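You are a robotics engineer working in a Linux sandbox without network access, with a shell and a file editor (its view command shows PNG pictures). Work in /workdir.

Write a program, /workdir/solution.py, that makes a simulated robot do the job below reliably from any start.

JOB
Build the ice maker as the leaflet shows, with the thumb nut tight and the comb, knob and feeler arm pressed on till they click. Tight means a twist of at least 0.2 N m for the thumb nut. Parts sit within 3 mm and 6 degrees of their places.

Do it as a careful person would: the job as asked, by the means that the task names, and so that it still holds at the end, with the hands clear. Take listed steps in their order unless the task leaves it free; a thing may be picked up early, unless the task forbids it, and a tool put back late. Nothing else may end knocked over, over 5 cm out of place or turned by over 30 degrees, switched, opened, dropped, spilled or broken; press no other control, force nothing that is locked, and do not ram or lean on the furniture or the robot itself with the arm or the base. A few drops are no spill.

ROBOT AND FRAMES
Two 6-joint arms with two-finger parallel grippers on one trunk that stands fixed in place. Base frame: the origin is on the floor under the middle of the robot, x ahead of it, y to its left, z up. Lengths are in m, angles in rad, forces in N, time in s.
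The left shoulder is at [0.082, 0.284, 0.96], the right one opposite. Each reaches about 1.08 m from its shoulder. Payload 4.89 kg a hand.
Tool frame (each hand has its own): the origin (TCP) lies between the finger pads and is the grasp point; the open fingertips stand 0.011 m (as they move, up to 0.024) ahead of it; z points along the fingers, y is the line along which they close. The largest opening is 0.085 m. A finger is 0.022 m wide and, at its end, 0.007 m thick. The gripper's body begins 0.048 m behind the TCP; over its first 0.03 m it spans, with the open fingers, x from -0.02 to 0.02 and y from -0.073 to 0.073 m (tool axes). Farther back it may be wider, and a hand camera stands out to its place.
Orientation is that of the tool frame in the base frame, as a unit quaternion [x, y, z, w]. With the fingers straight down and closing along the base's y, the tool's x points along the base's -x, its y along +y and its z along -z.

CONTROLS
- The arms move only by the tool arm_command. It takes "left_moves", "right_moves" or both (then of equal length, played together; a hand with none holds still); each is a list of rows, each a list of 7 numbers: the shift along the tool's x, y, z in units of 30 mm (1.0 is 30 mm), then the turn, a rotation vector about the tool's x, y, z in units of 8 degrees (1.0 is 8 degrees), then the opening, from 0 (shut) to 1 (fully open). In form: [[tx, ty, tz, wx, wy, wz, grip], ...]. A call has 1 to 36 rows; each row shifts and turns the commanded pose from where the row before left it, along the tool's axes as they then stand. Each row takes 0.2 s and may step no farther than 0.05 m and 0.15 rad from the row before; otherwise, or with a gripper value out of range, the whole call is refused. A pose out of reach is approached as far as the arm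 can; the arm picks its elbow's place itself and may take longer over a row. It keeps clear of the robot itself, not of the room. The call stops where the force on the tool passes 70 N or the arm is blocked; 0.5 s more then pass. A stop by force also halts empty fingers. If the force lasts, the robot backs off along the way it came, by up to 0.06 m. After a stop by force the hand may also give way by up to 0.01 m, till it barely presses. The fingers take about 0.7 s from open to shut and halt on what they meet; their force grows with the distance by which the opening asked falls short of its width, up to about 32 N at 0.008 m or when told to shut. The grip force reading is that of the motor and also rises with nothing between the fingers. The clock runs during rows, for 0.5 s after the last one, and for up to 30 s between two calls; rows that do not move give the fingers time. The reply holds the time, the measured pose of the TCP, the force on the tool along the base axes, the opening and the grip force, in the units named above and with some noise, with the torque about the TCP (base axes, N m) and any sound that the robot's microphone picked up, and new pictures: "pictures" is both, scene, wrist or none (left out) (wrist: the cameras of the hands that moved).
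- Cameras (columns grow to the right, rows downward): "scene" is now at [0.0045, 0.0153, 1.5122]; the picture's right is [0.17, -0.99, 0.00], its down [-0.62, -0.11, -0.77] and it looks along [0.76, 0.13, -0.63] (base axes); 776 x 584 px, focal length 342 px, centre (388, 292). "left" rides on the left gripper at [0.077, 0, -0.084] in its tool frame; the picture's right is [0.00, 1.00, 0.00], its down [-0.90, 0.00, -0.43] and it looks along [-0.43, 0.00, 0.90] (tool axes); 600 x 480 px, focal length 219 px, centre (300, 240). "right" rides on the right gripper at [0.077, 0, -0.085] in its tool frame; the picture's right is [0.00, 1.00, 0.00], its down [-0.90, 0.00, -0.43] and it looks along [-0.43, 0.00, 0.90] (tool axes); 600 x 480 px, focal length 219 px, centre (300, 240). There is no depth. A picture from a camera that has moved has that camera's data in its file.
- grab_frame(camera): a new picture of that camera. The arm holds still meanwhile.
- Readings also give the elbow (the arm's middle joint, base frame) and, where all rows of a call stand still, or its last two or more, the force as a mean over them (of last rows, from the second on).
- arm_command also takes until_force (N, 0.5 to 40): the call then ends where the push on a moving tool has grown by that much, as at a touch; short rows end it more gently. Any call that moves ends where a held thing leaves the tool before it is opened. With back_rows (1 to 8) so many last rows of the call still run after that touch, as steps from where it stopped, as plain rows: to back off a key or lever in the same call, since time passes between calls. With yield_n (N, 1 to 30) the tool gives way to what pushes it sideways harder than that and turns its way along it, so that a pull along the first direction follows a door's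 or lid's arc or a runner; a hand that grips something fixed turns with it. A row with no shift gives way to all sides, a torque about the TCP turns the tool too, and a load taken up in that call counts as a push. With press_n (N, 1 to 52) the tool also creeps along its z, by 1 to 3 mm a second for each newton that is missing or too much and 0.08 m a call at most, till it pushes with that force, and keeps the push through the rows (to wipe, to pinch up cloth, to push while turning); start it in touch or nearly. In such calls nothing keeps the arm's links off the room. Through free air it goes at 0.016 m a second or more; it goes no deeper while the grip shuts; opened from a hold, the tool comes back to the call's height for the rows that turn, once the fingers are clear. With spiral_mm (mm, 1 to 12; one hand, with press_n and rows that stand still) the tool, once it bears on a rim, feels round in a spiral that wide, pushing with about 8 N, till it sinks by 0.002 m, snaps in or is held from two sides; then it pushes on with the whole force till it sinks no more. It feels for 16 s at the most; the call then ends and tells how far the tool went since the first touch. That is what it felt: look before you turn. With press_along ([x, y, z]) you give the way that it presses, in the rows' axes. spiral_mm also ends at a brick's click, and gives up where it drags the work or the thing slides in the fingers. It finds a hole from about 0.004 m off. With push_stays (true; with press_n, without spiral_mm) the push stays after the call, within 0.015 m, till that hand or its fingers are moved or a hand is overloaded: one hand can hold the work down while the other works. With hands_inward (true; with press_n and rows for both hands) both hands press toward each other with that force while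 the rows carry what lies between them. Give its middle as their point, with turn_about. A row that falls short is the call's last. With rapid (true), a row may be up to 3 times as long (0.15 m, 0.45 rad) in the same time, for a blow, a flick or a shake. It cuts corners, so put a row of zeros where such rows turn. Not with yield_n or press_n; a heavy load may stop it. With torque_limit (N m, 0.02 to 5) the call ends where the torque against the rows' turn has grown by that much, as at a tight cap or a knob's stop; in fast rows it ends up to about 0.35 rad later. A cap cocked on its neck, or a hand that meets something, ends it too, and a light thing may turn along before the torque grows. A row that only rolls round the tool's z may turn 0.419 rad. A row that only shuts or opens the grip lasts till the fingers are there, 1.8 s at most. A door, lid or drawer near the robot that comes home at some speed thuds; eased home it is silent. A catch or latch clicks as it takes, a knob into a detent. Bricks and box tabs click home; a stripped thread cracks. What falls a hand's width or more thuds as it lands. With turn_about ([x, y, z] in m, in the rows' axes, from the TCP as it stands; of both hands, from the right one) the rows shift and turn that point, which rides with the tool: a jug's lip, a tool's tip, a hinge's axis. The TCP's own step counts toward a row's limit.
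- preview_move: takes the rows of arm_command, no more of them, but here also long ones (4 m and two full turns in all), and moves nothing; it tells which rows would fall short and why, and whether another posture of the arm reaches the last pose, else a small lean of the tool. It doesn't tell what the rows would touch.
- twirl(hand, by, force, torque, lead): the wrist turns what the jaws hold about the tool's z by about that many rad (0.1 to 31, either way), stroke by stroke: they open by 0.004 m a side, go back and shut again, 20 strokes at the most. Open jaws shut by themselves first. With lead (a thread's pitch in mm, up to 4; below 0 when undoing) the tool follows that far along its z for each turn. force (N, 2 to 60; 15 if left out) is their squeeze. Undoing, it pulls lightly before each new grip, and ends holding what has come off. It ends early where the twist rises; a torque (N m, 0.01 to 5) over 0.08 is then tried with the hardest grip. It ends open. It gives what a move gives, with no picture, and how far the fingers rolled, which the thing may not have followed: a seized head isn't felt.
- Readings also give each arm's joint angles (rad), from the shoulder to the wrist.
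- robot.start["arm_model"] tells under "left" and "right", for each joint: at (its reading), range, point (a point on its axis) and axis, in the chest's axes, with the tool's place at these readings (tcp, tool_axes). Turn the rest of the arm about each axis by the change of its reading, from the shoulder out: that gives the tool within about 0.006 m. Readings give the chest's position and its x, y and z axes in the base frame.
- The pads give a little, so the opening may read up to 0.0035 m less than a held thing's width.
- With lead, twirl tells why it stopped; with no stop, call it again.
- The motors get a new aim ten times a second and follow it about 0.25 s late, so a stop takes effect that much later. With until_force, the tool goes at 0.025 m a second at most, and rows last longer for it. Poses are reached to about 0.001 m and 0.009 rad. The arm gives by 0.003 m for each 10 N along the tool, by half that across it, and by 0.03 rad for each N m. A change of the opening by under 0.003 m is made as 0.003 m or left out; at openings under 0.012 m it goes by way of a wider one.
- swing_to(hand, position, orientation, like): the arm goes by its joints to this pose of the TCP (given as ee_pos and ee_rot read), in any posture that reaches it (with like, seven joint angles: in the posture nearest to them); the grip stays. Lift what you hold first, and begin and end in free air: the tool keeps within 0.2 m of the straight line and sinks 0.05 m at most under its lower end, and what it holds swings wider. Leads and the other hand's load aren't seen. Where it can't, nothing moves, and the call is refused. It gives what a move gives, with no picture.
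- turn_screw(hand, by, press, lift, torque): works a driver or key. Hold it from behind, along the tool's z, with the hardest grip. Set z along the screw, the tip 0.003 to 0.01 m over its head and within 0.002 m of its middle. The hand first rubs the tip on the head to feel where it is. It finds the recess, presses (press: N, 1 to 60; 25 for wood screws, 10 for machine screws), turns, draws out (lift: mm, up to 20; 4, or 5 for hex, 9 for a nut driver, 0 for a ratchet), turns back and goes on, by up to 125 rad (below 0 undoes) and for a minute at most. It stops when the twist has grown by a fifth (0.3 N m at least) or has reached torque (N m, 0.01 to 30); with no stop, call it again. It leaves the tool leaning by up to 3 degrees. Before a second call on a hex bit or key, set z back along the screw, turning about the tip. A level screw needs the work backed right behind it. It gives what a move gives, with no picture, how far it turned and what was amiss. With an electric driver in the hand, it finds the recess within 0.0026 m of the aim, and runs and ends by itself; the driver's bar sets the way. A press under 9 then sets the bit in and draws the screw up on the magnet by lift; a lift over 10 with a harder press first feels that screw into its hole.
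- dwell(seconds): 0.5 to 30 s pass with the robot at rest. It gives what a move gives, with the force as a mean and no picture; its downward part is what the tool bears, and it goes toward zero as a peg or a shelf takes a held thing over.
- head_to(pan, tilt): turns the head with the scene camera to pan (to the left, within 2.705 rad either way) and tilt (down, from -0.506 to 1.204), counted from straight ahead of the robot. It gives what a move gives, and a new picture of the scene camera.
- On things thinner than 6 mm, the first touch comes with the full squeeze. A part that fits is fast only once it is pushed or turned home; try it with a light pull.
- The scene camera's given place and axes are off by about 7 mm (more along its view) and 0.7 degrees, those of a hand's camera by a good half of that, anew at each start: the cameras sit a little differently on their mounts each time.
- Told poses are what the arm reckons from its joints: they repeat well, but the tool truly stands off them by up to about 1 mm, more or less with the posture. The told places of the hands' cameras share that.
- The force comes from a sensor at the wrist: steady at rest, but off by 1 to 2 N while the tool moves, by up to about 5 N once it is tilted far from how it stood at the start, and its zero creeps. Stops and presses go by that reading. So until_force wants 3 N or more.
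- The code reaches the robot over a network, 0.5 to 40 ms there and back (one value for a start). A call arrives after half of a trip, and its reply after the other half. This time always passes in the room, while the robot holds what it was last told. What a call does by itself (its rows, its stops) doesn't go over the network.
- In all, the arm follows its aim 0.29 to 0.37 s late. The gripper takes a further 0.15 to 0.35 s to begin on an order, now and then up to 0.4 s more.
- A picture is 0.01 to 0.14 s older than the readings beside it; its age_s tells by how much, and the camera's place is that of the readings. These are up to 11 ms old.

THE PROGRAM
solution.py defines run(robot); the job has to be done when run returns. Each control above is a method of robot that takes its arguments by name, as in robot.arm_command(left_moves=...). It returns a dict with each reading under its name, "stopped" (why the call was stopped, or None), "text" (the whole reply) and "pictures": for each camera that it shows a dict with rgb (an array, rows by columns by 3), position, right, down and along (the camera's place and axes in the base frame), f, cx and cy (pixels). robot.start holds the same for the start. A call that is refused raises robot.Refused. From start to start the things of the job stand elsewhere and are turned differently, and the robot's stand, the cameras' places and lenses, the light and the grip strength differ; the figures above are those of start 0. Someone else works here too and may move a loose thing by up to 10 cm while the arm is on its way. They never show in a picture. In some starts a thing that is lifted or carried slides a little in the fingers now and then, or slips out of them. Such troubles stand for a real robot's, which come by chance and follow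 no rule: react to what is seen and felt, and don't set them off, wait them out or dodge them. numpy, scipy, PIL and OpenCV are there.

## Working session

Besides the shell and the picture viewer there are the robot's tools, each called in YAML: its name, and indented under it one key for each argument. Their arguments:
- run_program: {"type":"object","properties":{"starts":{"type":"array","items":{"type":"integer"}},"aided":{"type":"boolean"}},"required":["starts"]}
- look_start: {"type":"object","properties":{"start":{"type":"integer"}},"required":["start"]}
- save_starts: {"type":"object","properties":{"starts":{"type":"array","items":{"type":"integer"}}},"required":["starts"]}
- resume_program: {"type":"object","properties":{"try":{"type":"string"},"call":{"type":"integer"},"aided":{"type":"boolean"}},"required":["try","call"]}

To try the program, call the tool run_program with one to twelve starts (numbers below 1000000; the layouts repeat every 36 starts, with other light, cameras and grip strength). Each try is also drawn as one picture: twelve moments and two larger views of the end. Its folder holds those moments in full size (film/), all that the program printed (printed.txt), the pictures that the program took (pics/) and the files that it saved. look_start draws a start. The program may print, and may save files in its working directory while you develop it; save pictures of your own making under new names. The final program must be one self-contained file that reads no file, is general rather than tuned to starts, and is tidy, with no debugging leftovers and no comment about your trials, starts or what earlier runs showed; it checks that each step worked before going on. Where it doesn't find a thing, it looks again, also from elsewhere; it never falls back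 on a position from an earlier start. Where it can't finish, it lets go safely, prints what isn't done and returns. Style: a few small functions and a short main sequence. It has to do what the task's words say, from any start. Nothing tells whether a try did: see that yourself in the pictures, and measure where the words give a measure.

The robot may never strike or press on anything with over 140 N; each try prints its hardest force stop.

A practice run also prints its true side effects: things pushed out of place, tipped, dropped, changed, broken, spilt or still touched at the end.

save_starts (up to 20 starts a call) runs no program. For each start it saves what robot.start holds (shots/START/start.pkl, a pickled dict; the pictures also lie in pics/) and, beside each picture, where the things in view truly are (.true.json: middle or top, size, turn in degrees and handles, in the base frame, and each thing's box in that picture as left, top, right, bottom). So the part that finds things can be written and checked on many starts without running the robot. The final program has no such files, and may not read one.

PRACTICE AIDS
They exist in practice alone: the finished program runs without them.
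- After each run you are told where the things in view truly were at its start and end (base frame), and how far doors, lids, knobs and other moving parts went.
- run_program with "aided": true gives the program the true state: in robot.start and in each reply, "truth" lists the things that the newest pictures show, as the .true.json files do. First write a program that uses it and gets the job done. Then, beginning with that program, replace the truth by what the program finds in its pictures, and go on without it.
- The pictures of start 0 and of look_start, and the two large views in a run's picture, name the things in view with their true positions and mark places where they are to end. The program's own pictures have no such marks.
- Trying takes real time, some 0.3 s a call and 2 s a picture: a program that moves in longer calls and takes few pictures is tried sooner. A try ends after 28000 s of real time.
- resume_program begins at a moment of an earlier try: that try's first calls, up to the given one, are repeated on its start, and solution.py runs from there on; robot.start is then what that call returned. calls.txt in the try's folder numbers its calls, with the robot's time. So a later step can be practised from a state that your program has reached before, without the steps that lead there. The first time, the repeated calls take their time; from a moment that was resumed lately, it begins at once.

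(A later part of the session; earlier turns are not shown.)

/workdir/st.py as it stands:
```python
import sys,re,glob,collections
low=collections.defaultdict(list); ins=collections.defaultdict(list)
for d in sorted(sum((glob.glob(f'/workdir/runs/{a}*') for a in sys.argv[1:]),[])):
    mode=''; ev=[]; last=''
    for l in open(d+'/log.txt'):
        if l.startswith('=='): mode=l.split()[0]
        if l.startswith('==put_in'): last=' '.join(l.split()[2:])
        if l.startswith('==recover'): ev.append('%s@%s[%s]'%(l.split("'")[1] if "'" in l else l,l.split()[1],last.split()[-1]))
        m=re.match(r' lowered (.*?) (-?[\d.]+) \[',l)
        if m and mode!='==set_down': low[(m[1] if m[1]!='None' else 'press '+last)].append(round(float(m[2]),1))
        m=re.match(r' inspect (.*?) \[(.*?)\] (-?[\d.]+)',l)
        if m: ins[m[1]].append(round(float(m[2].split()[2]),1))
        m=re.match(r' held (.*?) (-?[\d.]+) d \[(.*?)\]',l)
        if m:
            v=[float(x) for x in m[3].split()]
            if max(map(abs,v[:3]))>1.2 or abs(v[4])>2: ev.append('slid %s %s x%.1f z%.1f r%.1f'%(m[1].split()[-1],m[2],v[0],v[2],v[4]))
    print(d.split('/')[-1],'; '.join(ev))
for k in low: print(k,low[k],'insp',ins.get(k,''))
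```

run_program:
  starts: [1,3,6,7,8,9,10,11]
  aided: true

```text
start 1: the program ran to its end; ended at 334 s after 158 calls; force stops 0; side effects: none; picture: runs/014_start1/film.png
truly, at the start (base frame, m): ejector rake middle [0.716, 0.147, 0.9], turned -51.0 degrees; fill cup middle [0.833, 0.13, 0.908], turned -26.0 degrees; mold thermostat middle [0.803, 0.245, 0.893], turned -174.0 degrees; drive module middle [0.809, -0.301, 0.91], turned -135.0 degrees; head cover middle [0.857, -0.446, 0.905], turned -111.0 degrees; stripper comb middle [0.934, 0.179, 0.893], turned 77.0 degrees; thumb nut middle [0.924, -0.303, 0.893], turned 63.0 degrees; size knob middle [0.746, 0.013, 0.892], turned 99.0 degrees; feeler arm middle [0.754, -0.137, 0.894], turned 109.0 degrees
truly, at the end (base frame, m): ejector rake middle [0.846, -0.061, 0.934], turned -90.0 degrees; fill cup middle [0.846, 0.04, 0.928], turned -91.0 degrees; mold thermostat middle [0.803, 0.245, 0.893], turned -174.0 degrees; drive module middle [0.809, -0.301, 0.91], turned -135.0 degrees; head cover middle [0.857, -0.446, 0.905], turned -111.0 degrees; stripper comb middle [0.934, 0.179, 0.893], turned 77.0 degrees; thumb nut middle [0.924, -0.303, 0.893], turned 63.0 degrees; size knob middle [0.746, 0.013, 0.892], turned 99.0 degrees; feeler arm middle [0.72, -0.049, 0.894], turned 106.0 degrees; ice mold middle [0.836, -0.07, 0.926], turned -90.0 degrees; leaflet middle [1.094, -0.061, 1.018], turned -89.0 degrees
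truly, parts that move: sandwich press switch turns from -7 (shut) to 7 (open) degrees: -7 at the start, -7 to -7 on the way, -7 at the end; sandwich press plate turns from 0 (shut) to 100 (open) degrees: -0 at the start, -0 to -0 on the way, -0 at the end
Trouble: the feeler arm is not where it was.
Trouble: there is no way to bring the stripper comb to hand.
Trouble: there is no way to bring the stripper comb to hand.
Trouble: there is no way to bring the stripper comb to hand.
Trouble: there is no way to bring the stripper comb to hand.
Gave up: there is no way to bring the stripper comb to hand. Not done: stripper comb, thermostat, drive module, head cover, thumb nut, size knob, feeler arm.

start 3: the program ran to its end; ended at 300 s after 148 calls; force stops 0; side effects: none; picture: runs/014_start3/film.png
truly, at the start (base frame, m): ejector rake middle [0.719, 0.363, 0.9], turned -87.0 degrees; fill cup middle [0.72, 0.211, 0.908], turned -45.0 degrees; mold thermostat middle [0.88, 0.27, 0.893], turned 141.0 degrees; drive module middle [0.849, -0.172, 0.91], turned -63.0 degrees; head cover middle [0.875, -0.275, 0.905], turned -61.0 degrees; stripper comb middle [0.791, 0.441, 0.893], turned -99.0 degrees; thumb nut middle [0.874, -0.097, 0.893], turned -71.0 degrees; size knob middle [0.777, -0.157, 0.892], turned -8.0 degrees; feeler arm middle [0.778, -0.023, 0.894], turned 89.0 degrees
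truly, at the end (base frame, m): ejector rake middle [0.796, 0.068, 0.934], turned -90.0 degrees; fill cup middle [0.796, 0.17, 0.928], turned -90.0 degrees; mold thermostat middle [0.88, 0.27, 0.893], turned 141.0 degrees; drive module middle [0.849, -0.172, 0.91], turned -63.0 degrees; head cover middle [0.875, -0.275, 0.905], turned -61.0 degrees; stripper comb middle [0.791, 0.441, 0.893], turned -99.0 degrees; thumb nut middle [0.874, -0.097, 0.893], turned -71.0 degrees; size knob middle [0.777, -0.157, 0.892], turned -8.0 degrees; feeler arm middle [0.82, 0.279, 0.894], turned 59.0 degrees; ice mold middle [0.784, 0.06, 0.926], turned -90.0 degrees; leaflet middle [1.083, 0.059, 1.018], turned -87.0 degrees; snake plant middle [1.16, -0.3, 1.135], turned 90.0 degrees
truly, parts that move: sandwich press switch turns from -7 (shut) to 7 (open) degrees: -7 at the start, -7 to -7 on the way, -7 at the end; relay drawer slides from 0 (shut) to 110 (open) mm: 0 at the start, 0 to 0 on the way, 0 at the end; door switch drawer slides from 0 (shut) to 110 (open) mm: 0 at the start, 0 to 0 on the way, 0 at the end; union drawer slides from 0 (shut) to 110 (open) mm: 0 at the start, 0 to 0 on the way, 0 at the end; overload drawer slides from 0 (shut) to 110 (open) mm: -0 at the start, -0 to -0 on the way, -0 at the end; o-ring drawer slides from 0 (shut) to 110 (open) mm: 0 at the start, 0 to 0 on the way, 0 at the end
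Trouble: the fill cup has been moved.
Trouble: there is no way to bring the stripper comb to hand.
Trouble: there is no way to bring the stripper comb to hand.
Trouble: there is no way to bring the stripper comb to hand.
Trouble: there is no way to bring the stripper comb to hand.
Gave up: there is no way to bring the stripper comb to hand. Not done: stripper comb, thermostat, drive module, head cover, thumb nut, size knob, feeler arm.

start 6: the program ran to its end; ended at 262 s after 111 calls; force stops 0; side effects: none; picture: runs/014_start6/film.png
truly, at the start (base frame, m): ejector rake middle [0.704, 0.19, 0.9], turned -97.0 degrees; fill cup middle [0.801, 0.114, 0.908], turned 72.0 degrees; mold thermostat middle [0.896, 0.089, 0.893], turned 3.0 degrees; drive module middle [0.764, -0.294, 0.91], turned -37.0 degrees; head cover middle [0.69, -0.391, 0.905], turned -107.0 degrees; stripper comb middle [0.813, 0.299, 0.893], turned -113.0 degrees; thumb nut middle [0.69, 0.049, 0.893], turned 141.0 degrees; size knob middle [0.685, -0.249, 0.892], turned -74.0 degrees; feeler arm middle [0.68, -0.105, 0.894], turned -102.0 degrees
truly, at the end (base frame, m): ejector rake middle [0.836, -0.07, 0.934], turned -92.0 degrees; fill cup middle [0.839, 0.031, 0.928], turned -91.0 degrees; mold thermostat middle [0.896, 0.089, 0.893], turned 3.0 degrees; drive module middle [0.764, -0.294, 0.91], turned -37.0 degrees; head cover middle [0.69, -0.391, 0.905], turned -107.0 degrees; stripper comb middle [0.813, 0.299, 0.893], turned -113.0 degrees; thumb nut middle [0.69, 0.049, 0.893], turned 141.0 degrees; size knob middle [0.685, -0.249, 0.892], turned -74.0 degrees; feeler arm middle [0.68, -0.105, 0.894], turned -102.0 degrees; ice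 mold middle [0.825, -0.078, 0.926], turned -92.0 degrees; leaflet middle [1.043, -0.056, 1.018], turned -91.0 degrees; sandwich press switch middle [0.879, 0.65, 0.913], turned to -7.0 degrees (shut -7.0, open 7.0); snake plant middle [1.11, -0.45, 1.135], turned 90.0 degrees; bread roll middle [1.0, 0.24, 0.908]; bread roll middle [0.92, 0.36, 0.908]
truly, parts that move: sandwich press switch turns from -7 (shut) to 7 (open) degrees: -7 at the start, -7 to -7 on the way, -7 at the end; sandwich press plate turns from 0 (shut) to 100 (open) degrees: -0 at the start, -0 to -0 on the way, -0 at the end; relay drawer slides from 0 (shut) to 110 (open) mm: 0 at the start, 0 to 0 on the way, 0 at the end; door switch drawer slides from 0 (shut) to 110 (open) mm: 0 at the start, 0 to 0 on the way, 0 at the end
Trouble: there is no way to bring the stripper comb to hand.
Trouble: there is no way to bring the stripper comb to hand.
Trouble: there is no way to bring the stripper comb to hand.
Trouble: there is no way to bring the stripper comb to hand.
Gave up: there is no way to bring the stripper comb to hand. Not done: stripper comb, thermostat, drive module, head cover, thumb nut, size knob, feeler arm.

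start 7: the program ran to its end; ended at 294 s after 141 calls; force stops 0; side effects: none; picture: runs/014_start7/film.png
truly, at the start (base frame, m): ejector rake middle [0.685, 0.138, 0.9], turned -84.0 degrees; fill cup middle [0.868, 0.12, 0.908], turned -166.0 degrees; mold thermostat middle [0.788, 0.034, 0.893], turned 44.0 degrees; drive module middle [0.811, -0.357, 0.91], turned 112.0 degrees; head cover middle [0.858, -0.498, 0.905], turned -99.0 degrees; stripper comb middle [0.796, 0.303, 0.893], turned -72.0 degrees; thumb nut middle [0.888, -0.306, 0.893], turned -87.0 degrees; size knob middle [0.709, -0.367, 0.892], turned 108.0 degrees; feeler arm middle [0.715, -0.081, 0.894], turned 76.0 degrees; ice mold middle [0.824, -0.129, 0.926], turned -90.0 degrees
truly, at the end (base frame, m): ejector rake middle [0.835, -0.131, 0.934], turned -90.0 degrees; fill cup middle [0.834, -0.029, 0.928], turned -90.0 degrees; mold thermostat middle [0.788, 0.034, 0.893], turned 44.0 degrees; drive module middle [0.811, -0.357, 0.91], turned 112.0 degrees; head cover middle [0.858, -0.498, 0.905], turned -99.0 degrees; stripper comb middle [0.796, 0.303, 0.893], turned -72.0 degrees; thumb nut middle [0.888, -0.306, 0.893], turned -87.0 degrees; size knob middle [0.709, -0.367, 0.892], turned 108.0 degrees; feeler arm middle [0.715, -0.081, 0.894], turned 76.0 degrees; ice mold middle [0.824, -0.139, 0.926], turned -90.0 degrees; leaflet middle [1.067, -0.106, 1.018], turned -84.0 degrees; bread roll middle [1.0, 0.19, 0.908]; sandwich press switch middle [0.879, 0.6, 0.913], turned to -7.0 degrees (shut -7.0, open 7.0)
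truly, parts that move: sandwich press switch turns from -7 (shut) to 7 (open) degrees: -7 at the start, -7 to -7 on the way, -7 at the end; sandwich press plate turns from 0 (shut) to 100 (open) degrees: -0 at the start, -0 to -0 on the way, -0 at the end
Trouble: there is no way to bring the stripper comb to hand.
Trouble: there is no way to bring the stripper comb to hand.
Trouble: there is no way to bring the stripper comb to hand.
Trouble: there is no way to bring the stripper comb to hand.
Gave up: there is no way to bring the stripper comb to hand. Not done: stripper comb, thermostat, drive module, head cover, thumb nut, size knob, feeler arm.

start 8: the program ran to its end; ended at 324 s after 152 calls; force stops 0; side effects: none; picture: runs/014_start8/film.png
truly, at the start (base frame, m): ejector rake middle [0.672, 0.21, 0.9], turned 131.0 degrees; fill cup middle [0.85, 0.38, 0.908], turned 168.0 degrees; mold thermostat middle [0.903, 0.294, 0.893], turned -95.0 degrees; drive module middle [0.795, -0.14, 0.91], turned -6.0 degrees; head cover middle [0.8, -0.274, 0.905], turned -86.0 degrees; stripper comb middle [0.729, 0.529, 0.893], turned 123.0 degrees; thumb nut middle [0.709, 0.064, 0.893], turned -124.0 degrees; size knob middle [0.692, 0.0, 0.892], turned 39.0 degrees; feeler arm middle [0.675, -0.106, 0.894], turned 40.0 degrees
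truly, at the end (base frame, m): ejector rake middle [0.796, 0.068, 0.934], turned -90.0 degrees; fill cup middle [0.796, 0.17, 0.928], turned -90.0 degrees; mold thermostat middle [0.903, 0.294, 0.893], turned -95.0 degrees; drive module middle [0.795, -0.14, 0.91], turned -6.0 degrees; head cover middle [0.8, -0.274, 0.905], turned -86.0 degrees; stripper comb middle [0.729, 0.529, 0.893], turned 123.0 degrees; thumb nut middle [0.679, 0.06, 0.893], turned -124.0 degrees; size knob middle [0.692, 0.0, 0.892], turned 39.0 degrees; feeler arm middle [0.68, -0.099, 0.894], turned -20.0 degrees; ice mold middle [0.785, 0.06, 0.926], turned -90.0 degrees; leaflet middle [1.056, 0.03, 1.018], turned -104.0 degrees; snake plant middle [1.11, -0.3, 1.135], turned 90.0 degrees; bread roll middle [0.92, 0.51, 0.908]
truly, parts that move: sandwich press switch turns from -7 (shut) to 7 (open) degrees: -7 at the start, -7 to -7 on the way, -7 at the end; relay drawer slides from 0 (shut) to 110 (open) mm: 0 at the start, 0 to 0 on the way, 0 at the end; door switch drawer slides from 0 (shut) to 110 (open) mm: 0 at the start, 0 to 0 on the way, 0 at the end; union drawer slides from 0 (shut) to 110 (open) mm: 0 at the start, 0 to 0 on the way, 0 at the end; overload drawer slides from 0 (shut) to 110 (open) mm: -0 at the start, -0 to -0 on the way, -0 at the end
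Trouble: there is no way to bring the stripper comb to hand.
Trouble: there is no way to bring the stripper comb to hand.
Trouble: there is no way to bring the stripper comb to hand.
Trouble: there is no way to bring the stripper comb to hand.
Gave up: there is no way to bring the stripper comb to hand. Not done: stripper comb, thermostat, drive module, head cover, thumb nut, size knob, feeler arm.

start 9: the program ran to its end; ended at 282 s after 134 calls; force stops 0; side effects: none; picture: runs/014_start9/film.png
truly, at the start (base frame, m): ejector rake middle [0.673, 0.253, 0.9], turned -91.0 degrees; fill cup middle [0.782, 0.272, 0.908], turned 27.0 degrees; mold thermostat middle [0.897, 0.378, 0.893], turned 135.0 degrees; drive module middle [0.827, -0.15, 0.91], turned -72.0 degrees; head cover middle [0.736, -0.308, 0.905], turned -89.0 degrees; stripper comb middle [0.706, 0.483, 0.893], turned 134.0 degrees; thumb nut middle [0.896, -0.133, 0.893], turned 56.0 degrees; size knob middle [0.674, -0.086, 0.892], turned -143.0 degrees; feeler arm middle [0.717, 0.053, 0.894], turned -82.0 degrees
truly, at the end (base frame, m): ejector rake middle [0.796, 0.07, 0.934], turned -90.0 degrees; fill cup middle [0.796, 0.171, 0.928], turned -90.0 degrees; mold thermostat middle [0.897, 0.378, 0.893], turned 135.0 degrees; drive module middle [0.827, -0.15, 0.91], turned -72.0 degrees; head cover middle [0.736, -0.308, 0.905], turned -89.0 degrees; stripper comb middle [0.706, 0.483, 0.893], turned 134.0 degrees; thumb nut middle [0.896, -0.133, 0.893], turned 56.0 degrees; size knob middle [0.674, -0.086, 0.892], turned -143.0 degrees; feeler arm middle [0.679, 0.06, 0.894], turned -82.0 degrees; ice mold middle [0.785, 0.061, 0.926], turned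 -90.0 degrees; leaflet middle [1.066, 0.069, 1.018], turned -95.0 degrees; snake plant middle [1.11, -0.3, 1.135], turned 90.0 degrees; bread roll middle [0.92, 0.51, 0.908]
truly, parts that move: sandwich press switch turns from -7 (shut) to 7 (open) degrees: -7 at the start, -7 to -7 on the way, -7 at the end; relay drawer slides from 0 (shut) to 110 (open) mm: 0 at the start, 0 to 0 on the way, 0 at the end; door switch drawer slides from 0 (shut) to 110 (open) mm: 0 at the start, 0 to 0 on the way, 0 at the end; union drawer slides from 0 (shut) to 110 (open) mm: 0 at the start, 0 to 0 on the way, 0 at the end; overload drawer slides from 0 (shut) to 110 (open) mm: -0 at the start, -0 to -0 on the way, -0 at the end; o-ring drawer slides from 0 (shut) to 110 (open) mm: 0 at the start, 0 to 0 on the way, 0 at the end; hinge cam drawer slides from 0 (shut) to 110 (open) mm: 0 at the start, 0 to 0 on the way, 0 at the end
Trouble: there is no way to bring the stripper comb to hand.
Trouble: there is no way to bring the stripper comb to hand.
Trouble: there is no way to bring the stripper comb to hand.
Trouble: there is no way to bring the stripper comb to hand.
Gave up: there is no way to bring the stripper comb to hand. Not done: stripper comb, thermostat, drive module, head cover, thumb nut, size knob, feeler arm.

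start 10: the program ran to its end; ended at 293 s after 146 calls; force stops 0; side effects: none; picture: runs/014_start10/film.png
truly, at the start (base frame, m): ejector rake middle [0.668, 0.387, 0.9], turned -105.0 degrees; fill cup middle [0.691, 0.147, 0.908], turned 167.0 degrees; mold thermostat middle [0.686, 0.254, 0.893], turned 177.0 degrees; drive module middle [0.835, -0.127, 0.91], turned 23.0 degrees; head cover middle [0.755, -0.243, 0.905], turned -90.0 degrees; stripper comb middle [0.846, 0.339, 0.893], turned 133.0 degrees; thumb nut middle [0.706, -0.167, 0.893], turned -83.0 degrees; size knob middle [0.752, -0.123, 0.892], turned -12.0 degrees; feeler arm middle [0.696, -0.009, 0.894], turned -93.0 degrees
truly, at the end (base frame, m): ejector rake middle [0.796, 0.068, 0.934], turned -90.0 degrees; fill cup middle [0.797, 0.17, 0.928], turned -90.0 degrees; mold thermostat middle [0.686, 0.254, 0.893], turned 177.0 degrees; drive module middle [0.835, -0.127, 0.91], turned 23.0 degrees; head cover middle [0.755, -0.243, 0.905], turned -90.0 degrees; stripper comb middle [0.846, 0.339, 0.893], turned 133.0 degrees; thumb nut middle [0.706, -0.167, 0.893], turned -83.0 degrees; size knob middle [0.752, -0.123, 0.892], turned -12.0 degrees; feeler arm middle [0.74, 0.24, 0.894], turned -153.0 degrees; ice mold middle [0.785, 0.06, 0.926], turned -90.0 degrees; leaflet middle [1.077, 0.095, 1.018], turned -91.0 degrees; snake plant middle [1.11, -0.3, 1.135], turned 90.0 degrees; bread roll middle [0.92, 0.51, 0.908]
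truly, parts that move: sandwich press switch turns from -7 (shut) to 7 (open) degrees: -7 at the start, -7 to -7 on the way, -7 at the end; relay drawer slides from 0 (shut) to 110 (open) mm: 0 at the start, 0 to 0 on the way, 0 at the end; door switch drawer slides from 0 (shut) to 110 (open) mm: 0 at the start, 0 to 0 on the way, 0 at the end; union drawer slides from 0 (shut) to 110 (open) mm: 0 at the start, 0 to 0 on the way, 0 at the end; overload drawer slides from 0 (shut) to 110 (open) mm: -0 at the start, -0 to -0 on the way, -0 at the end
Trouble: there is no way to bring the stripper comb to hand.
Trouble: there is no way to bring the stripper comb to hand.
Trouble: there is no way to bring the stripper comb to hand.
Trouble: there is no way to bring the stripper comb to hand.
Gave up: there is no way to bring the stripper comb to hand. Not done: stripper comb, thermostat, drive module, head cover, thumb nut, size knob, feeler arm.

start 11: the program ran to its end; ended at 271 s after 132 calls; force stops 0; side effects: none; picture: runs/014_start11/film.png
truly, at the start (base frame, m): ejector rake middle [0.674, 0.254, 0.9], turned -72.0 degrees; fill cup middle [0.888, 0.176, 0.908], turned 1.0 degrees; mold thermostat middle [0.7, 0.073, 0.893], turned -34.0 degrees; drive module middle [0.931, -0.273, 0.91], turned -56.0 degrees; head cover middle [0.789, -0.389, 0.905], turned -72.0 degrees; stripper comb middle [0.802, 0.23, 0.893], turned 101.0 degrees; thumb nut middle [0.837, -0.229, 0.893], turned 145.0 degrees; size knob middle [0.71, 0.017, 0.892], turned -142.0 degrees; feeler arm middle [0.662, -0.011, 0.894], turned -92.0 degrees; ice mold middle [0.824, -0.03, 0.926], turned -90.0 degrees
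truly, at the end (base frame, m): ejector rake middle [0.826, -0.013, 0.934], turned -90.0 degrees; fill cup middle [0.827, 0.089, 0.928], turned -90.0 degrees; mold thermostat middle [0.7, 0.073, 0.893], turned -34.0 degrees; drive module middle [0.931, -0.273, 0.91], turned -56.0 degrees; head cover middle [0.789, -0.389, 0.905], turned -72.0 degrees; stripper comb middle [0.802, 0.23, 0.893], turned 101.0 degrees; thumb nut middle [0.837, -0.229, 0.893], turned 145.0 degrees; size knob middle [0.71, 0.017, 0.892], turned -142.0 degrees; feeler arm middle [0.662, -0.011, 0.894], turned -92.0 degrees; ice mold middle [0.815, -0.021, 0.926], turned -90.0 degrees; leaflet middle [1.071, -0.001, 1.018], turned -88.0 degrees; snake plant middle [1.11, -0.4, 1.135], turned 90.0 degrees; bread roll middle [0.92, 0.41, 0.908]
truly, parts that move: sandwich press switch turns from -7 (shut) to 7 (open) degrees: -7 at the start, -7 to -7 on the way, -7 at the end; relay drawer slides from 0 (shut) to 110 (open) mm: 0 at the start, 0 to 0 on the way, 0 at the end; door switch drawer slides from 0 (shut) to 110 (open) mm: 0 at the start, 0 to 0 on the way, 0 at the end; union drawer slides from 0 (shut) to 110 (open) mm: 0 at the start, 0 to 0 on the way, 0 at the end
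Trouble: there is no way to bring the stripper comb to hand.
Trouble: there is no way to bring the stripper comb to hand.
Trouble: there is no way to bring the stripper comb to hand.
Trouble: there is no way to bring the stripper comb to hand.
Gave up: there is no way to bring the stripper comb to hand. Not done: stripper comb, thermostat, drive module, head cover, thumb nut, size knob, feeler arm.
```

```bash
cd /workdir; python st.py 014
```

```text
014_start1 the feeler arm is not where it was@18[rake]; slid cup 0.82 x0.2 z4.3 r0.0; there is no way to bring the stripper comb to hand@99[comb]; there is no way to bring the stripper comb to hand@118[comb]; there is no way to bring the stripper comb to hand@138[comb]
014_start10 there is no way to bring the stripper comb to hand@87[comb]; there is no way to bring the stripper comb to hand@106[comb]; there is no way to bring the stripper comb to hand@126[comb]
014_start11 there is no way to bring the stripper comb to hand@73[comb]; there is no way to bring the stripper comb to hand@92[comb]; there is no way to bring the stripper comb to hand@112[comb]
014_start3 the fill cup has been moved@63[cup]; there is no way to bring the stripper comb to hand@89[comb]; there is no way to bring the stripper comb to hand@108[comb]; there is no way to bring the stripper comb to hand@128[comb]
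014_start6 there is no way to bring the stripper comb to hand@52[comb]; there is no way to bring the stripper comb to hand@71[comb]; there is no way to bring the stripper comb to hand@91[comb]
014_start7 there is no way to bring the stripper comb to hand@81[comb]; there is no way to bring the stripper comb to hand@101[comb]; there is no way to bring the stripper comb to hand@121[comb]
014_start8 there is no way to bring the stripper comb to hand@93[comb]; there is no way to bring the stripper comb to hand@112[comb]; there is no way to bring the stripper comb to hand@132[comb]
014_start9 there is no way to bring the stripper comb to hand@75[comb]; there is no way to bring the stripper comb to hand@94[comb]; there is no way to bring the stripper comb to hand@114[comb]
ejector rake [-0.0, 0.1, 0.4, 0.1, 9.4, -0.2, -0.0, 0.5] insp [0.2, 0.1, 0.5, 0.3, 0.0, 0.2, 0.0, 0.1]
fill cup [-0.4, -0.2, 0.8, 0.1, -0.2, -0.2, -0.5, 0.6] insp [-0.1, -0.2, 0.4, 0.3, 0.2, 0.3, -0.0, 0.4]
```

```bash
cd /workdir; ls; wc -l src/*.py; cat mk.sh; cat src/a_geometry.py src/b_parts.py
```

```text
__pycache__
arm.py
ba.py
data
dbg.py
dev.py
dims.pkl
dry.py
ed.py
empty.py
fitdims.py
fitgrip.py
grip.pkl
layouts.pkl
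layouts.txt
lg
lib.py
mk.sh
pics
rect.py
refit.py
runs
sheet.py
shots
sol.py
solution.py
src
src_old
st.py
stands.py
start0
t1.py
t2.py
tri.py
v
vis.py
x1.py
x2.py
  159 src/a_geometry.py
  117 src/b_parts.py
  168 src/c_vision.py
  114 src/d_search.py
  135 src/e_arm.py
  165 src/f_plan.py
  237 src/g_bench.py
   16 src/h_main.py
   54 src/hooks.py
 1165 total
#!/bin/bash
cd /workdir; cat src/[a-h]_*.py > sol.py
if [ "$1" = final ]; then cp sol.py solution.py; elif [ -n "$1" ]; then cat sol.py src/hooks.py $2 > solution.py; fi
"""Builds the ice maker of the leaflet, part by part.

Every part is found by laying a model of its edges on the hand cameras' pictures. It is then
gripped from above, measured again in the fingers, lowered into its place and checked.
Lengths are in mm and angles in degrees; a pose is a 4 x 4 matrix.
"""
from dataclasses import dataclass
from functools import cache, cached_property
from itertools import product

import cv2
import numpy as np
from numpy.linalg import inv, norm
from scipy.spatial import ConvexHull
from scipy.spatial.transform import Rotation

COUNTER = 885.0


class Mishap(Exception):
    """A step did not work out."""


class Moved(Mishap):
    """A thing was found again in another place."""


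# ---------------------------------------------------------------- poses and solids

def pose(shift=(0, 0, 0), turn=(0, 0, 0)):
    T = np.eye(4)
    T[:3, :3] = Rotation.from_rotvec(turn, degrees=True).as_matrix()
    T[:3, 3] = shift
    return T


def flat(x=0, y=0, z=0, yaw=0):
    return pose((x, y, z), (0, 0, yaw))


def turn_of(T):
    return Rotation.from_matrix(T[:3, :3]).as_rotvec(degrees=True)


def yaw_of(T):
    return np.degrees(np.arctan2(T[1, 0], T[0, 0]))


def tilt_of(T):
    return np.degrees(np.arccos(np.clip(T[2, 2], -1, 1)))


def carry(T, points):
    return np.asarray(points) @ T[:3, :3].T + T[:3, 3]


def unit(v):
    return v / (norm(v, axis=-1, keepdims=True) + 1e-12)


def oblong(x0, x1, y0, y1, z):
    return np.array([(x0, y0, z), (x1, y0, z), (x1, y1, z), (x0, y1, z)], float)


def circle(x, y, r, z, corners=32):
    a = np.arange(corners) * 2 * np.pi / corners
    return np.c_[x + r * np.cos(a), y + r * np.sin(a), np.full(corners, z)]


def box(x0, x1, y0, y1, z0, z1):
    return oblong(x0, x1, y0, y1, z0), oblong(x0, x1, y0, y1, z1)


def disc(x, y, r, z0, z1):
    return circle(x, y, r, z0), circle(x, y, r, z1)


def slab(x0, x1, outline):
    return tuple(np.array([(x, y, z) for y, z in outline], float) for x in (x0, x1))


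class Shape:
    """Convex prisms and level marks on them, with points strung along their edges."""

    def __init__(self, solids, marks=(), blank=None, gap=2.0):
        planes, edges, self.first = [], [], []
        for low, high in solids:
            low2, high2 = np.roll(low, -1, 0), np.roll(high, -1, 0)
            cap = unit(np.cross(low[1] - low[0], low[2] - low[1]))
            normals = np.vstack([unit(np.cross(low2 - low, high - low)), cap, cap])
            on = np.vstack([low, low[0], high[0]])
            normals *= np.sign(((on - (low + high).mean(0) / 2) * normals).sum(1))[:, None]
            self.first.append(len(planes))
            planes += list(np.c_[normals, (normals * on).sum(1)])
            side = normals[:-2]
            for a, b, other in ((low, low2, normals[-2]), (high, high2, normals[-1]),
                                (low, high, np.roll(side, 1, 0))):
                edges.append(np.stack([a, b, side, other + 0 * side], 1))
        for mark in marks:
            up = 0 * mark + (0, 0, 1)
            edges.append(np.stack([mark, np.roll(mark, -1, 0), up, up], 1))
        self.planes, edges = np.array(planes), np.vstack(edges)
        self.corners = np.vstack([np.vstack(solid) for solid in solids])
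        self.middle = (self.corners.min(0) + self.corners.max(0)) / 2

        counts = np.maximum(1, norm(edges[:, 1] - edges[:, 0], axis=1) / gap).round().astype(int)
        a, b, n1, n2 = np.repeat(edges, counts, 0).transpose(1, 0, 2)
        points = a + (b - a) * np.concatenate([(np.arange(n) + 0.5) / n for n in counts])[:, None]
        bend = (n1 * n2).sum(1)
        beyond = [self.holds(points + 0.4 * way) for way in (n1 + n2, n1 - n2, n2 - n1)]
        keep = (beyond[0] == beyond[1]) & (beyond[0] == beyond[2]) | (bend > 0.85)
        if blank:
            keep &= ~Shape([blank], gap=99).holds(points)
        self.points, self.along = points[keep], unit(b - a)[keep]
        self.faces = n1[keep], n2[keep]
        self.rounded = ((bend > 0.85) & (bend < 0.9999))[keep]

    def holds(self, points, margin=0.0):
        over = points @ self.planes[:, :3].T - self.planes[:, 3]
        return (np.maximum.reduceat(over, self.first, 1) < margin).any(1)

    def hides(self, points, eye):
        rate = (eye - points) @ self.planes[:, :3].T + 1e-12
        cut = (self.planes[:, 3] - 0.15 - points @ self.planes[:, :3].T) / rate
        enter = np.maximum.reduceat(np.where(rate < 0, cut, 0), self.first, 1)
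        leave = np.minimum.reduceat(np.where(rate > 0, cut, 1), self.first, 1)
        return (enter < leave).any(1)

    def seen_from(self, eye):
        one, two = (((eye - self.points) * face).sum(1) > 0 for face in self.faces)
        k = np.flatnonzero(np.where(self.rounded, one != two, one | two))
        return k[~self.hides(self.points[k], eye)]


def clash(one, T1, two, T2, margin):
    """Whether two shapes at these poses come nearer to each other than the margin."""
    for a, b, T in ((one, two, inv(T1) @ T2), (two, one, inv(T2) @ T1)):
        points = carry(T, b.points)
        near = ((points > a.corners.min(0) - margin) & (points < a.corners.max(0) + margin)).all(1)
        if near.any() and a.holds(points[near], margin).any():
            return True
    return False


def tip_length(width):
    """How far the fingertips stand ahead of the TCP; they swing forward as they close."""
    return np.sqrt(57 ** 2 - (width / 2 - 6.3) ** 2) - 33.2


@cache
def hand_shape(width):
    h, tip = width / 2, tip_length(width)
    solids = [box(-21, 21, -45, 45, -80, -47), box(-38, 38, -45, 45, -200, -78)]
    for s in (1, -1):
        solids += [box(-11.2, 11.2, s * h, s * (h + 6.7), tip - 38, tip),
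                   box(-8.5, 8.5, s * (h + 6.7), s * (h + 13.5), tip - 38, tip - 5.5),
                   slab(-19, 19, [(s * (h - 1), tip - 37), (s * (h + 15), tip - 36),
                                  (s * (h + 33), tip - 46), (s * 70, -78), (s * 4, -78)])]
    return Shape(solids, gap=3)


# ---------------------------------------------------------------- the kit

@dataclass(eq=False)
class Part:
    name: str
    shape: Shape
    tints: list                 # (colour, points that show it)
    grips: tuple                # fingertips' x, y, z, the yaw of their closing line, the width held
    place: tuple = (0, 0, 0)    # of its origin, in the mold's frame
    entry: float = 0.0          # how far above its place it is clear of what it goes into
    proud: float = 0.0          # how far above its place it stops before it is pressed or screwed
    play: float = 12.0          # how much wider than the part the fingers open
    period: int = 360           # the turn after which it looks the same; 0 if it is round
    plain: float = 0.45         # the least merit at which it counts as seen


def row(xs, y, z):
    return np.array([(x, y, z) for x in xs], float)


def mold_shape():
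    solids = [box(-79, 79, -38, -33.7, 0, 35.5), box(-79, 79, 33, 38, 0, 45.7),
              box(-117.5, -86.5, -19.4, 19.4, 0, 35.7), box(85.3, 146.6, -55.7, 55.7, 0, 25),
              box(85.2, 106.6, -77.7, -55.8, 0, 25), box(93, 99, -70, -64, 25, 36.7),
              box(98.8, 139.2, -18.3, 26.3, 25, 30.7), disc(116, -36, 11.2, 25, 30.7),
              disc(116, 38, 4.8, 25, 63.5), disc(116, 38, 2.4, 63.5, 82.7)]
    for s in (1, -1):
        solids += [box(s * 79, s * 85, -38, 38, 0, 33.7), box(s * 46.4, s * 63.6, 38, 40.6, 29.7, 65.2)]
        solids += [slab(x, x + 6, [(s * 38, 33.7), (s * 38, 45.7), (s * 6.3, 45.7), (s * 4.4, 43.8),
                                   (s * 4.4, 33.7)]) for x in (-85, 79)]
    marks = [oblong(-114.9, -89.1, -16.8, 16.8, 35.7), oblong(100.6, 137.4, -16.5, 24.5, 30.7),
             circle(116, -36, 8.3, 30.7)]
    return Shape(solids, marks, blank=box(-80, 80, -35, 34, -1, 31))


def rake_shape():
    blade = [(-6, 8.9), (6, 8.9), (6, 19.6), (2.1, 30.8), (-2.1, 30.8), (-6, 19.6)]
    return Shape([box(-78.4, 78.4, -6, 6, 0, 8.9), box(-85, -78.4, -4, 4, 0, 7.8),
                  box(78.4, 85, -4, 4, 0, 7.8), box(85, 98, -3.4, 3.4, 0, 6.7)]
                 + [slab(x - 2.1, x + 2.1, blade) for x in 19.7 * np.arange(-3.5, 4)])


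def cup_shape():
    return Shape([box(-15, 15, -19, 19, 17, 45.9), box(-10.9, 10.9, -14.7, 14.7, 0, 17),
                  box(15, 29.1, -8, 8, 28.8, 30.8), box(15, 29.1, -8, -6, 30.8, 38.7),
                  box(15, 29.1, 6, 8, 30.8, 38.7)], [oblong(-12.8, 12.8, -16.8, 16.8, 45.9)])


def comb_shape():
    return Shape([box(-74.8, 74.8, -5.9, 5.9, 8, 16.8), box(-74.8, 74.8, -5.9, -2.8, 0, 8),
                  box(-74.8, 74.8, 2.8, 5.9, 0, 8)]
                 + [box(x - 4.9, x + 4.9, 5.9, 23.8, 14.5, 16.8) for x in 19.7 * np.arange(-3, 4)])


def thermostat_shape():
    tabs = [oblong(x - 0.8, x + 0.8, -3.3, 3.3, 23.3) for x in (-4, 4)]
    return Shape([disc(0, 0, 7.7, 0, 15.3)], [circle(0, 0, 7.7, 2.5), *tabs], gap=1.3)


def module_shape():
    return Shape([box(-17.8, 17.8, -19.7, 19.7, 0, 35.8), disc(0, -12, 4.1, 35.8, 40.2),
                  disc(0, -12, 3, 40.2, 50.4), box(-26.8, -17.8, -12.4, 4.4, 17.4, 23.5),
                  box(-26.8, -17.8, -12.4, -8.5, 8.3, 17.4), box(-26.8, -17.8, 0.5, 4.4, 8.3, 17.4)],
                 [oblong(-15.1, 15.1, 3.7, 12.1, 35.8)])


def cover_shape():
    return Shape([box(-27, 27, -52, 52, 0, 40.3)],
                 [circle(0, 37.9, 3.3, 40.3), circle(3, -8.1, 4.6, 40.3)])


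def nut_shape():
    return Shape([disc(0, 0, 12.3, 6.2, 16.8), disc(0, 0, 4.9, 0, 6.2)], [circle(0, 0, 3.1, 16.8)])


def knob_shape():
    return Shape([disc(0, 0, 11.1, 0, 13.6), (circle(0, 0, 11.1, 13.6), circle(0, 0, 10, 14.9))])


def feeler_shape():
    return Shape([box(-7.9, 7.9, -7.9, 7.9, 0, 17.3), box(-105.5, -7.9, -2.8, 2.8, 0.5, 12.1),
                  box(-139.2, -105.5, -7.6, 7.6, 0, 11.7)])


def round_grips(z, width):
    return tuple((0, 0, z, yaw, width) for yaw in range(0, 180, 15))


MOLD = Part("mold", mold_shape(),
            [("dark", row(range(-70, 71, 28), 18, 25)), ("pale", row((112, 126), -48, 25))],
            ((28, 0, 14, 90, 76), (0, 0, 14, 90, 76), (28, -2, 22, 90, 80)))
RAKE = Part("ejector rake", rake_shape(),
            [("pale", row(range(-60, 61, 20), 0, 8)), ("blue", row((90, 94), 0, 5))],
            tuple((x, 0, 3, 90, 12) for x in (0, 39.4, -39.4)), (0, 0, 34.5), entry=12, plain=0.3)
CUP = Part("fill cup", cup_shape(), [("pale", oblong(-14, 14, -18, 18, 44))],
           ((0, 0, 23, 90, 38),), (-102, 0, 20.5), entry=16)
COMB = Part("stripper comb", comb_shape(), [("blue", row(range(-60, 61, 20), 0, 15))],
            ((0, 19, 12, 0, 49.5), (0, 9, 3, 90, 29.7), (39.4, 9, 3, 90, 29.7), (-39.4, 9, 3, 90, 29.7)),
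            (0, -36, 28.5), entry=8, proud=1.5, play=3)
THERMOSTAT = Part("thermostat", thermostat_shape(), [("red", circle(0, 0, 5, 11, 6))],
                  round_grips(7, 15.7), (116, -36, 26.5), entry=5, period=180, plain=0.35)
MODULE = Part("drive module", module_shape(),
              [("dark", oblong(-12, 12, -14, -2, 35)), ("pale", row((-13, 13), 8, 35.8))],
              ((0, 0, 25.5, 0, 36), (2, 0, 12, 90, 39.6)), (119, 4, 26.5), entry=9)
COVER = Part("head cover", cover_shape(),
             [("pale", oblong(-18, 18, -22, 22, 40)), ("dark", np.array([(0, 37.8, 40), (3, -8.1, 40)]))],
             ((0, 0, 23, 0, 54), (0, 25, 23, 0, 54), (0, -25, 23, 0, 54)), (116, 0, 26.5), entry=57, play=8)
NUT = Part("thumb nut", nut_shape(), [("gold", circle(0, 0, 8, 15, 6))],
           round_grips(4, 24.7), (116, 38, 66.5), entry=17, proud=6.5, period=0, plain=0.35)
KNOB = Part("size knob", knob_shape(), [("blue", circle(0, 0, 7, 12, 6))],
            round_grips(3.5, 22), (119, -8, 66.5), entry=11, proud=2, period=0)
FEELER = Part("feeler arm", feeler_shape(), [("pale", row((0, -115, -130), 0, 11))],
              ((-29, 0, 2.5, 90, 5.6), (-70, 0, 2.5, 90, 5.6)), (96, -67, 26), entry=11, proud=2, play=11)
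STEPS = (RAKE, CUP, COMB, THERMOSTAT, MODULE, COVER, NUT, KNOB, FEELER)
CLICKING = (COMB, KNOB, FEELER)
```

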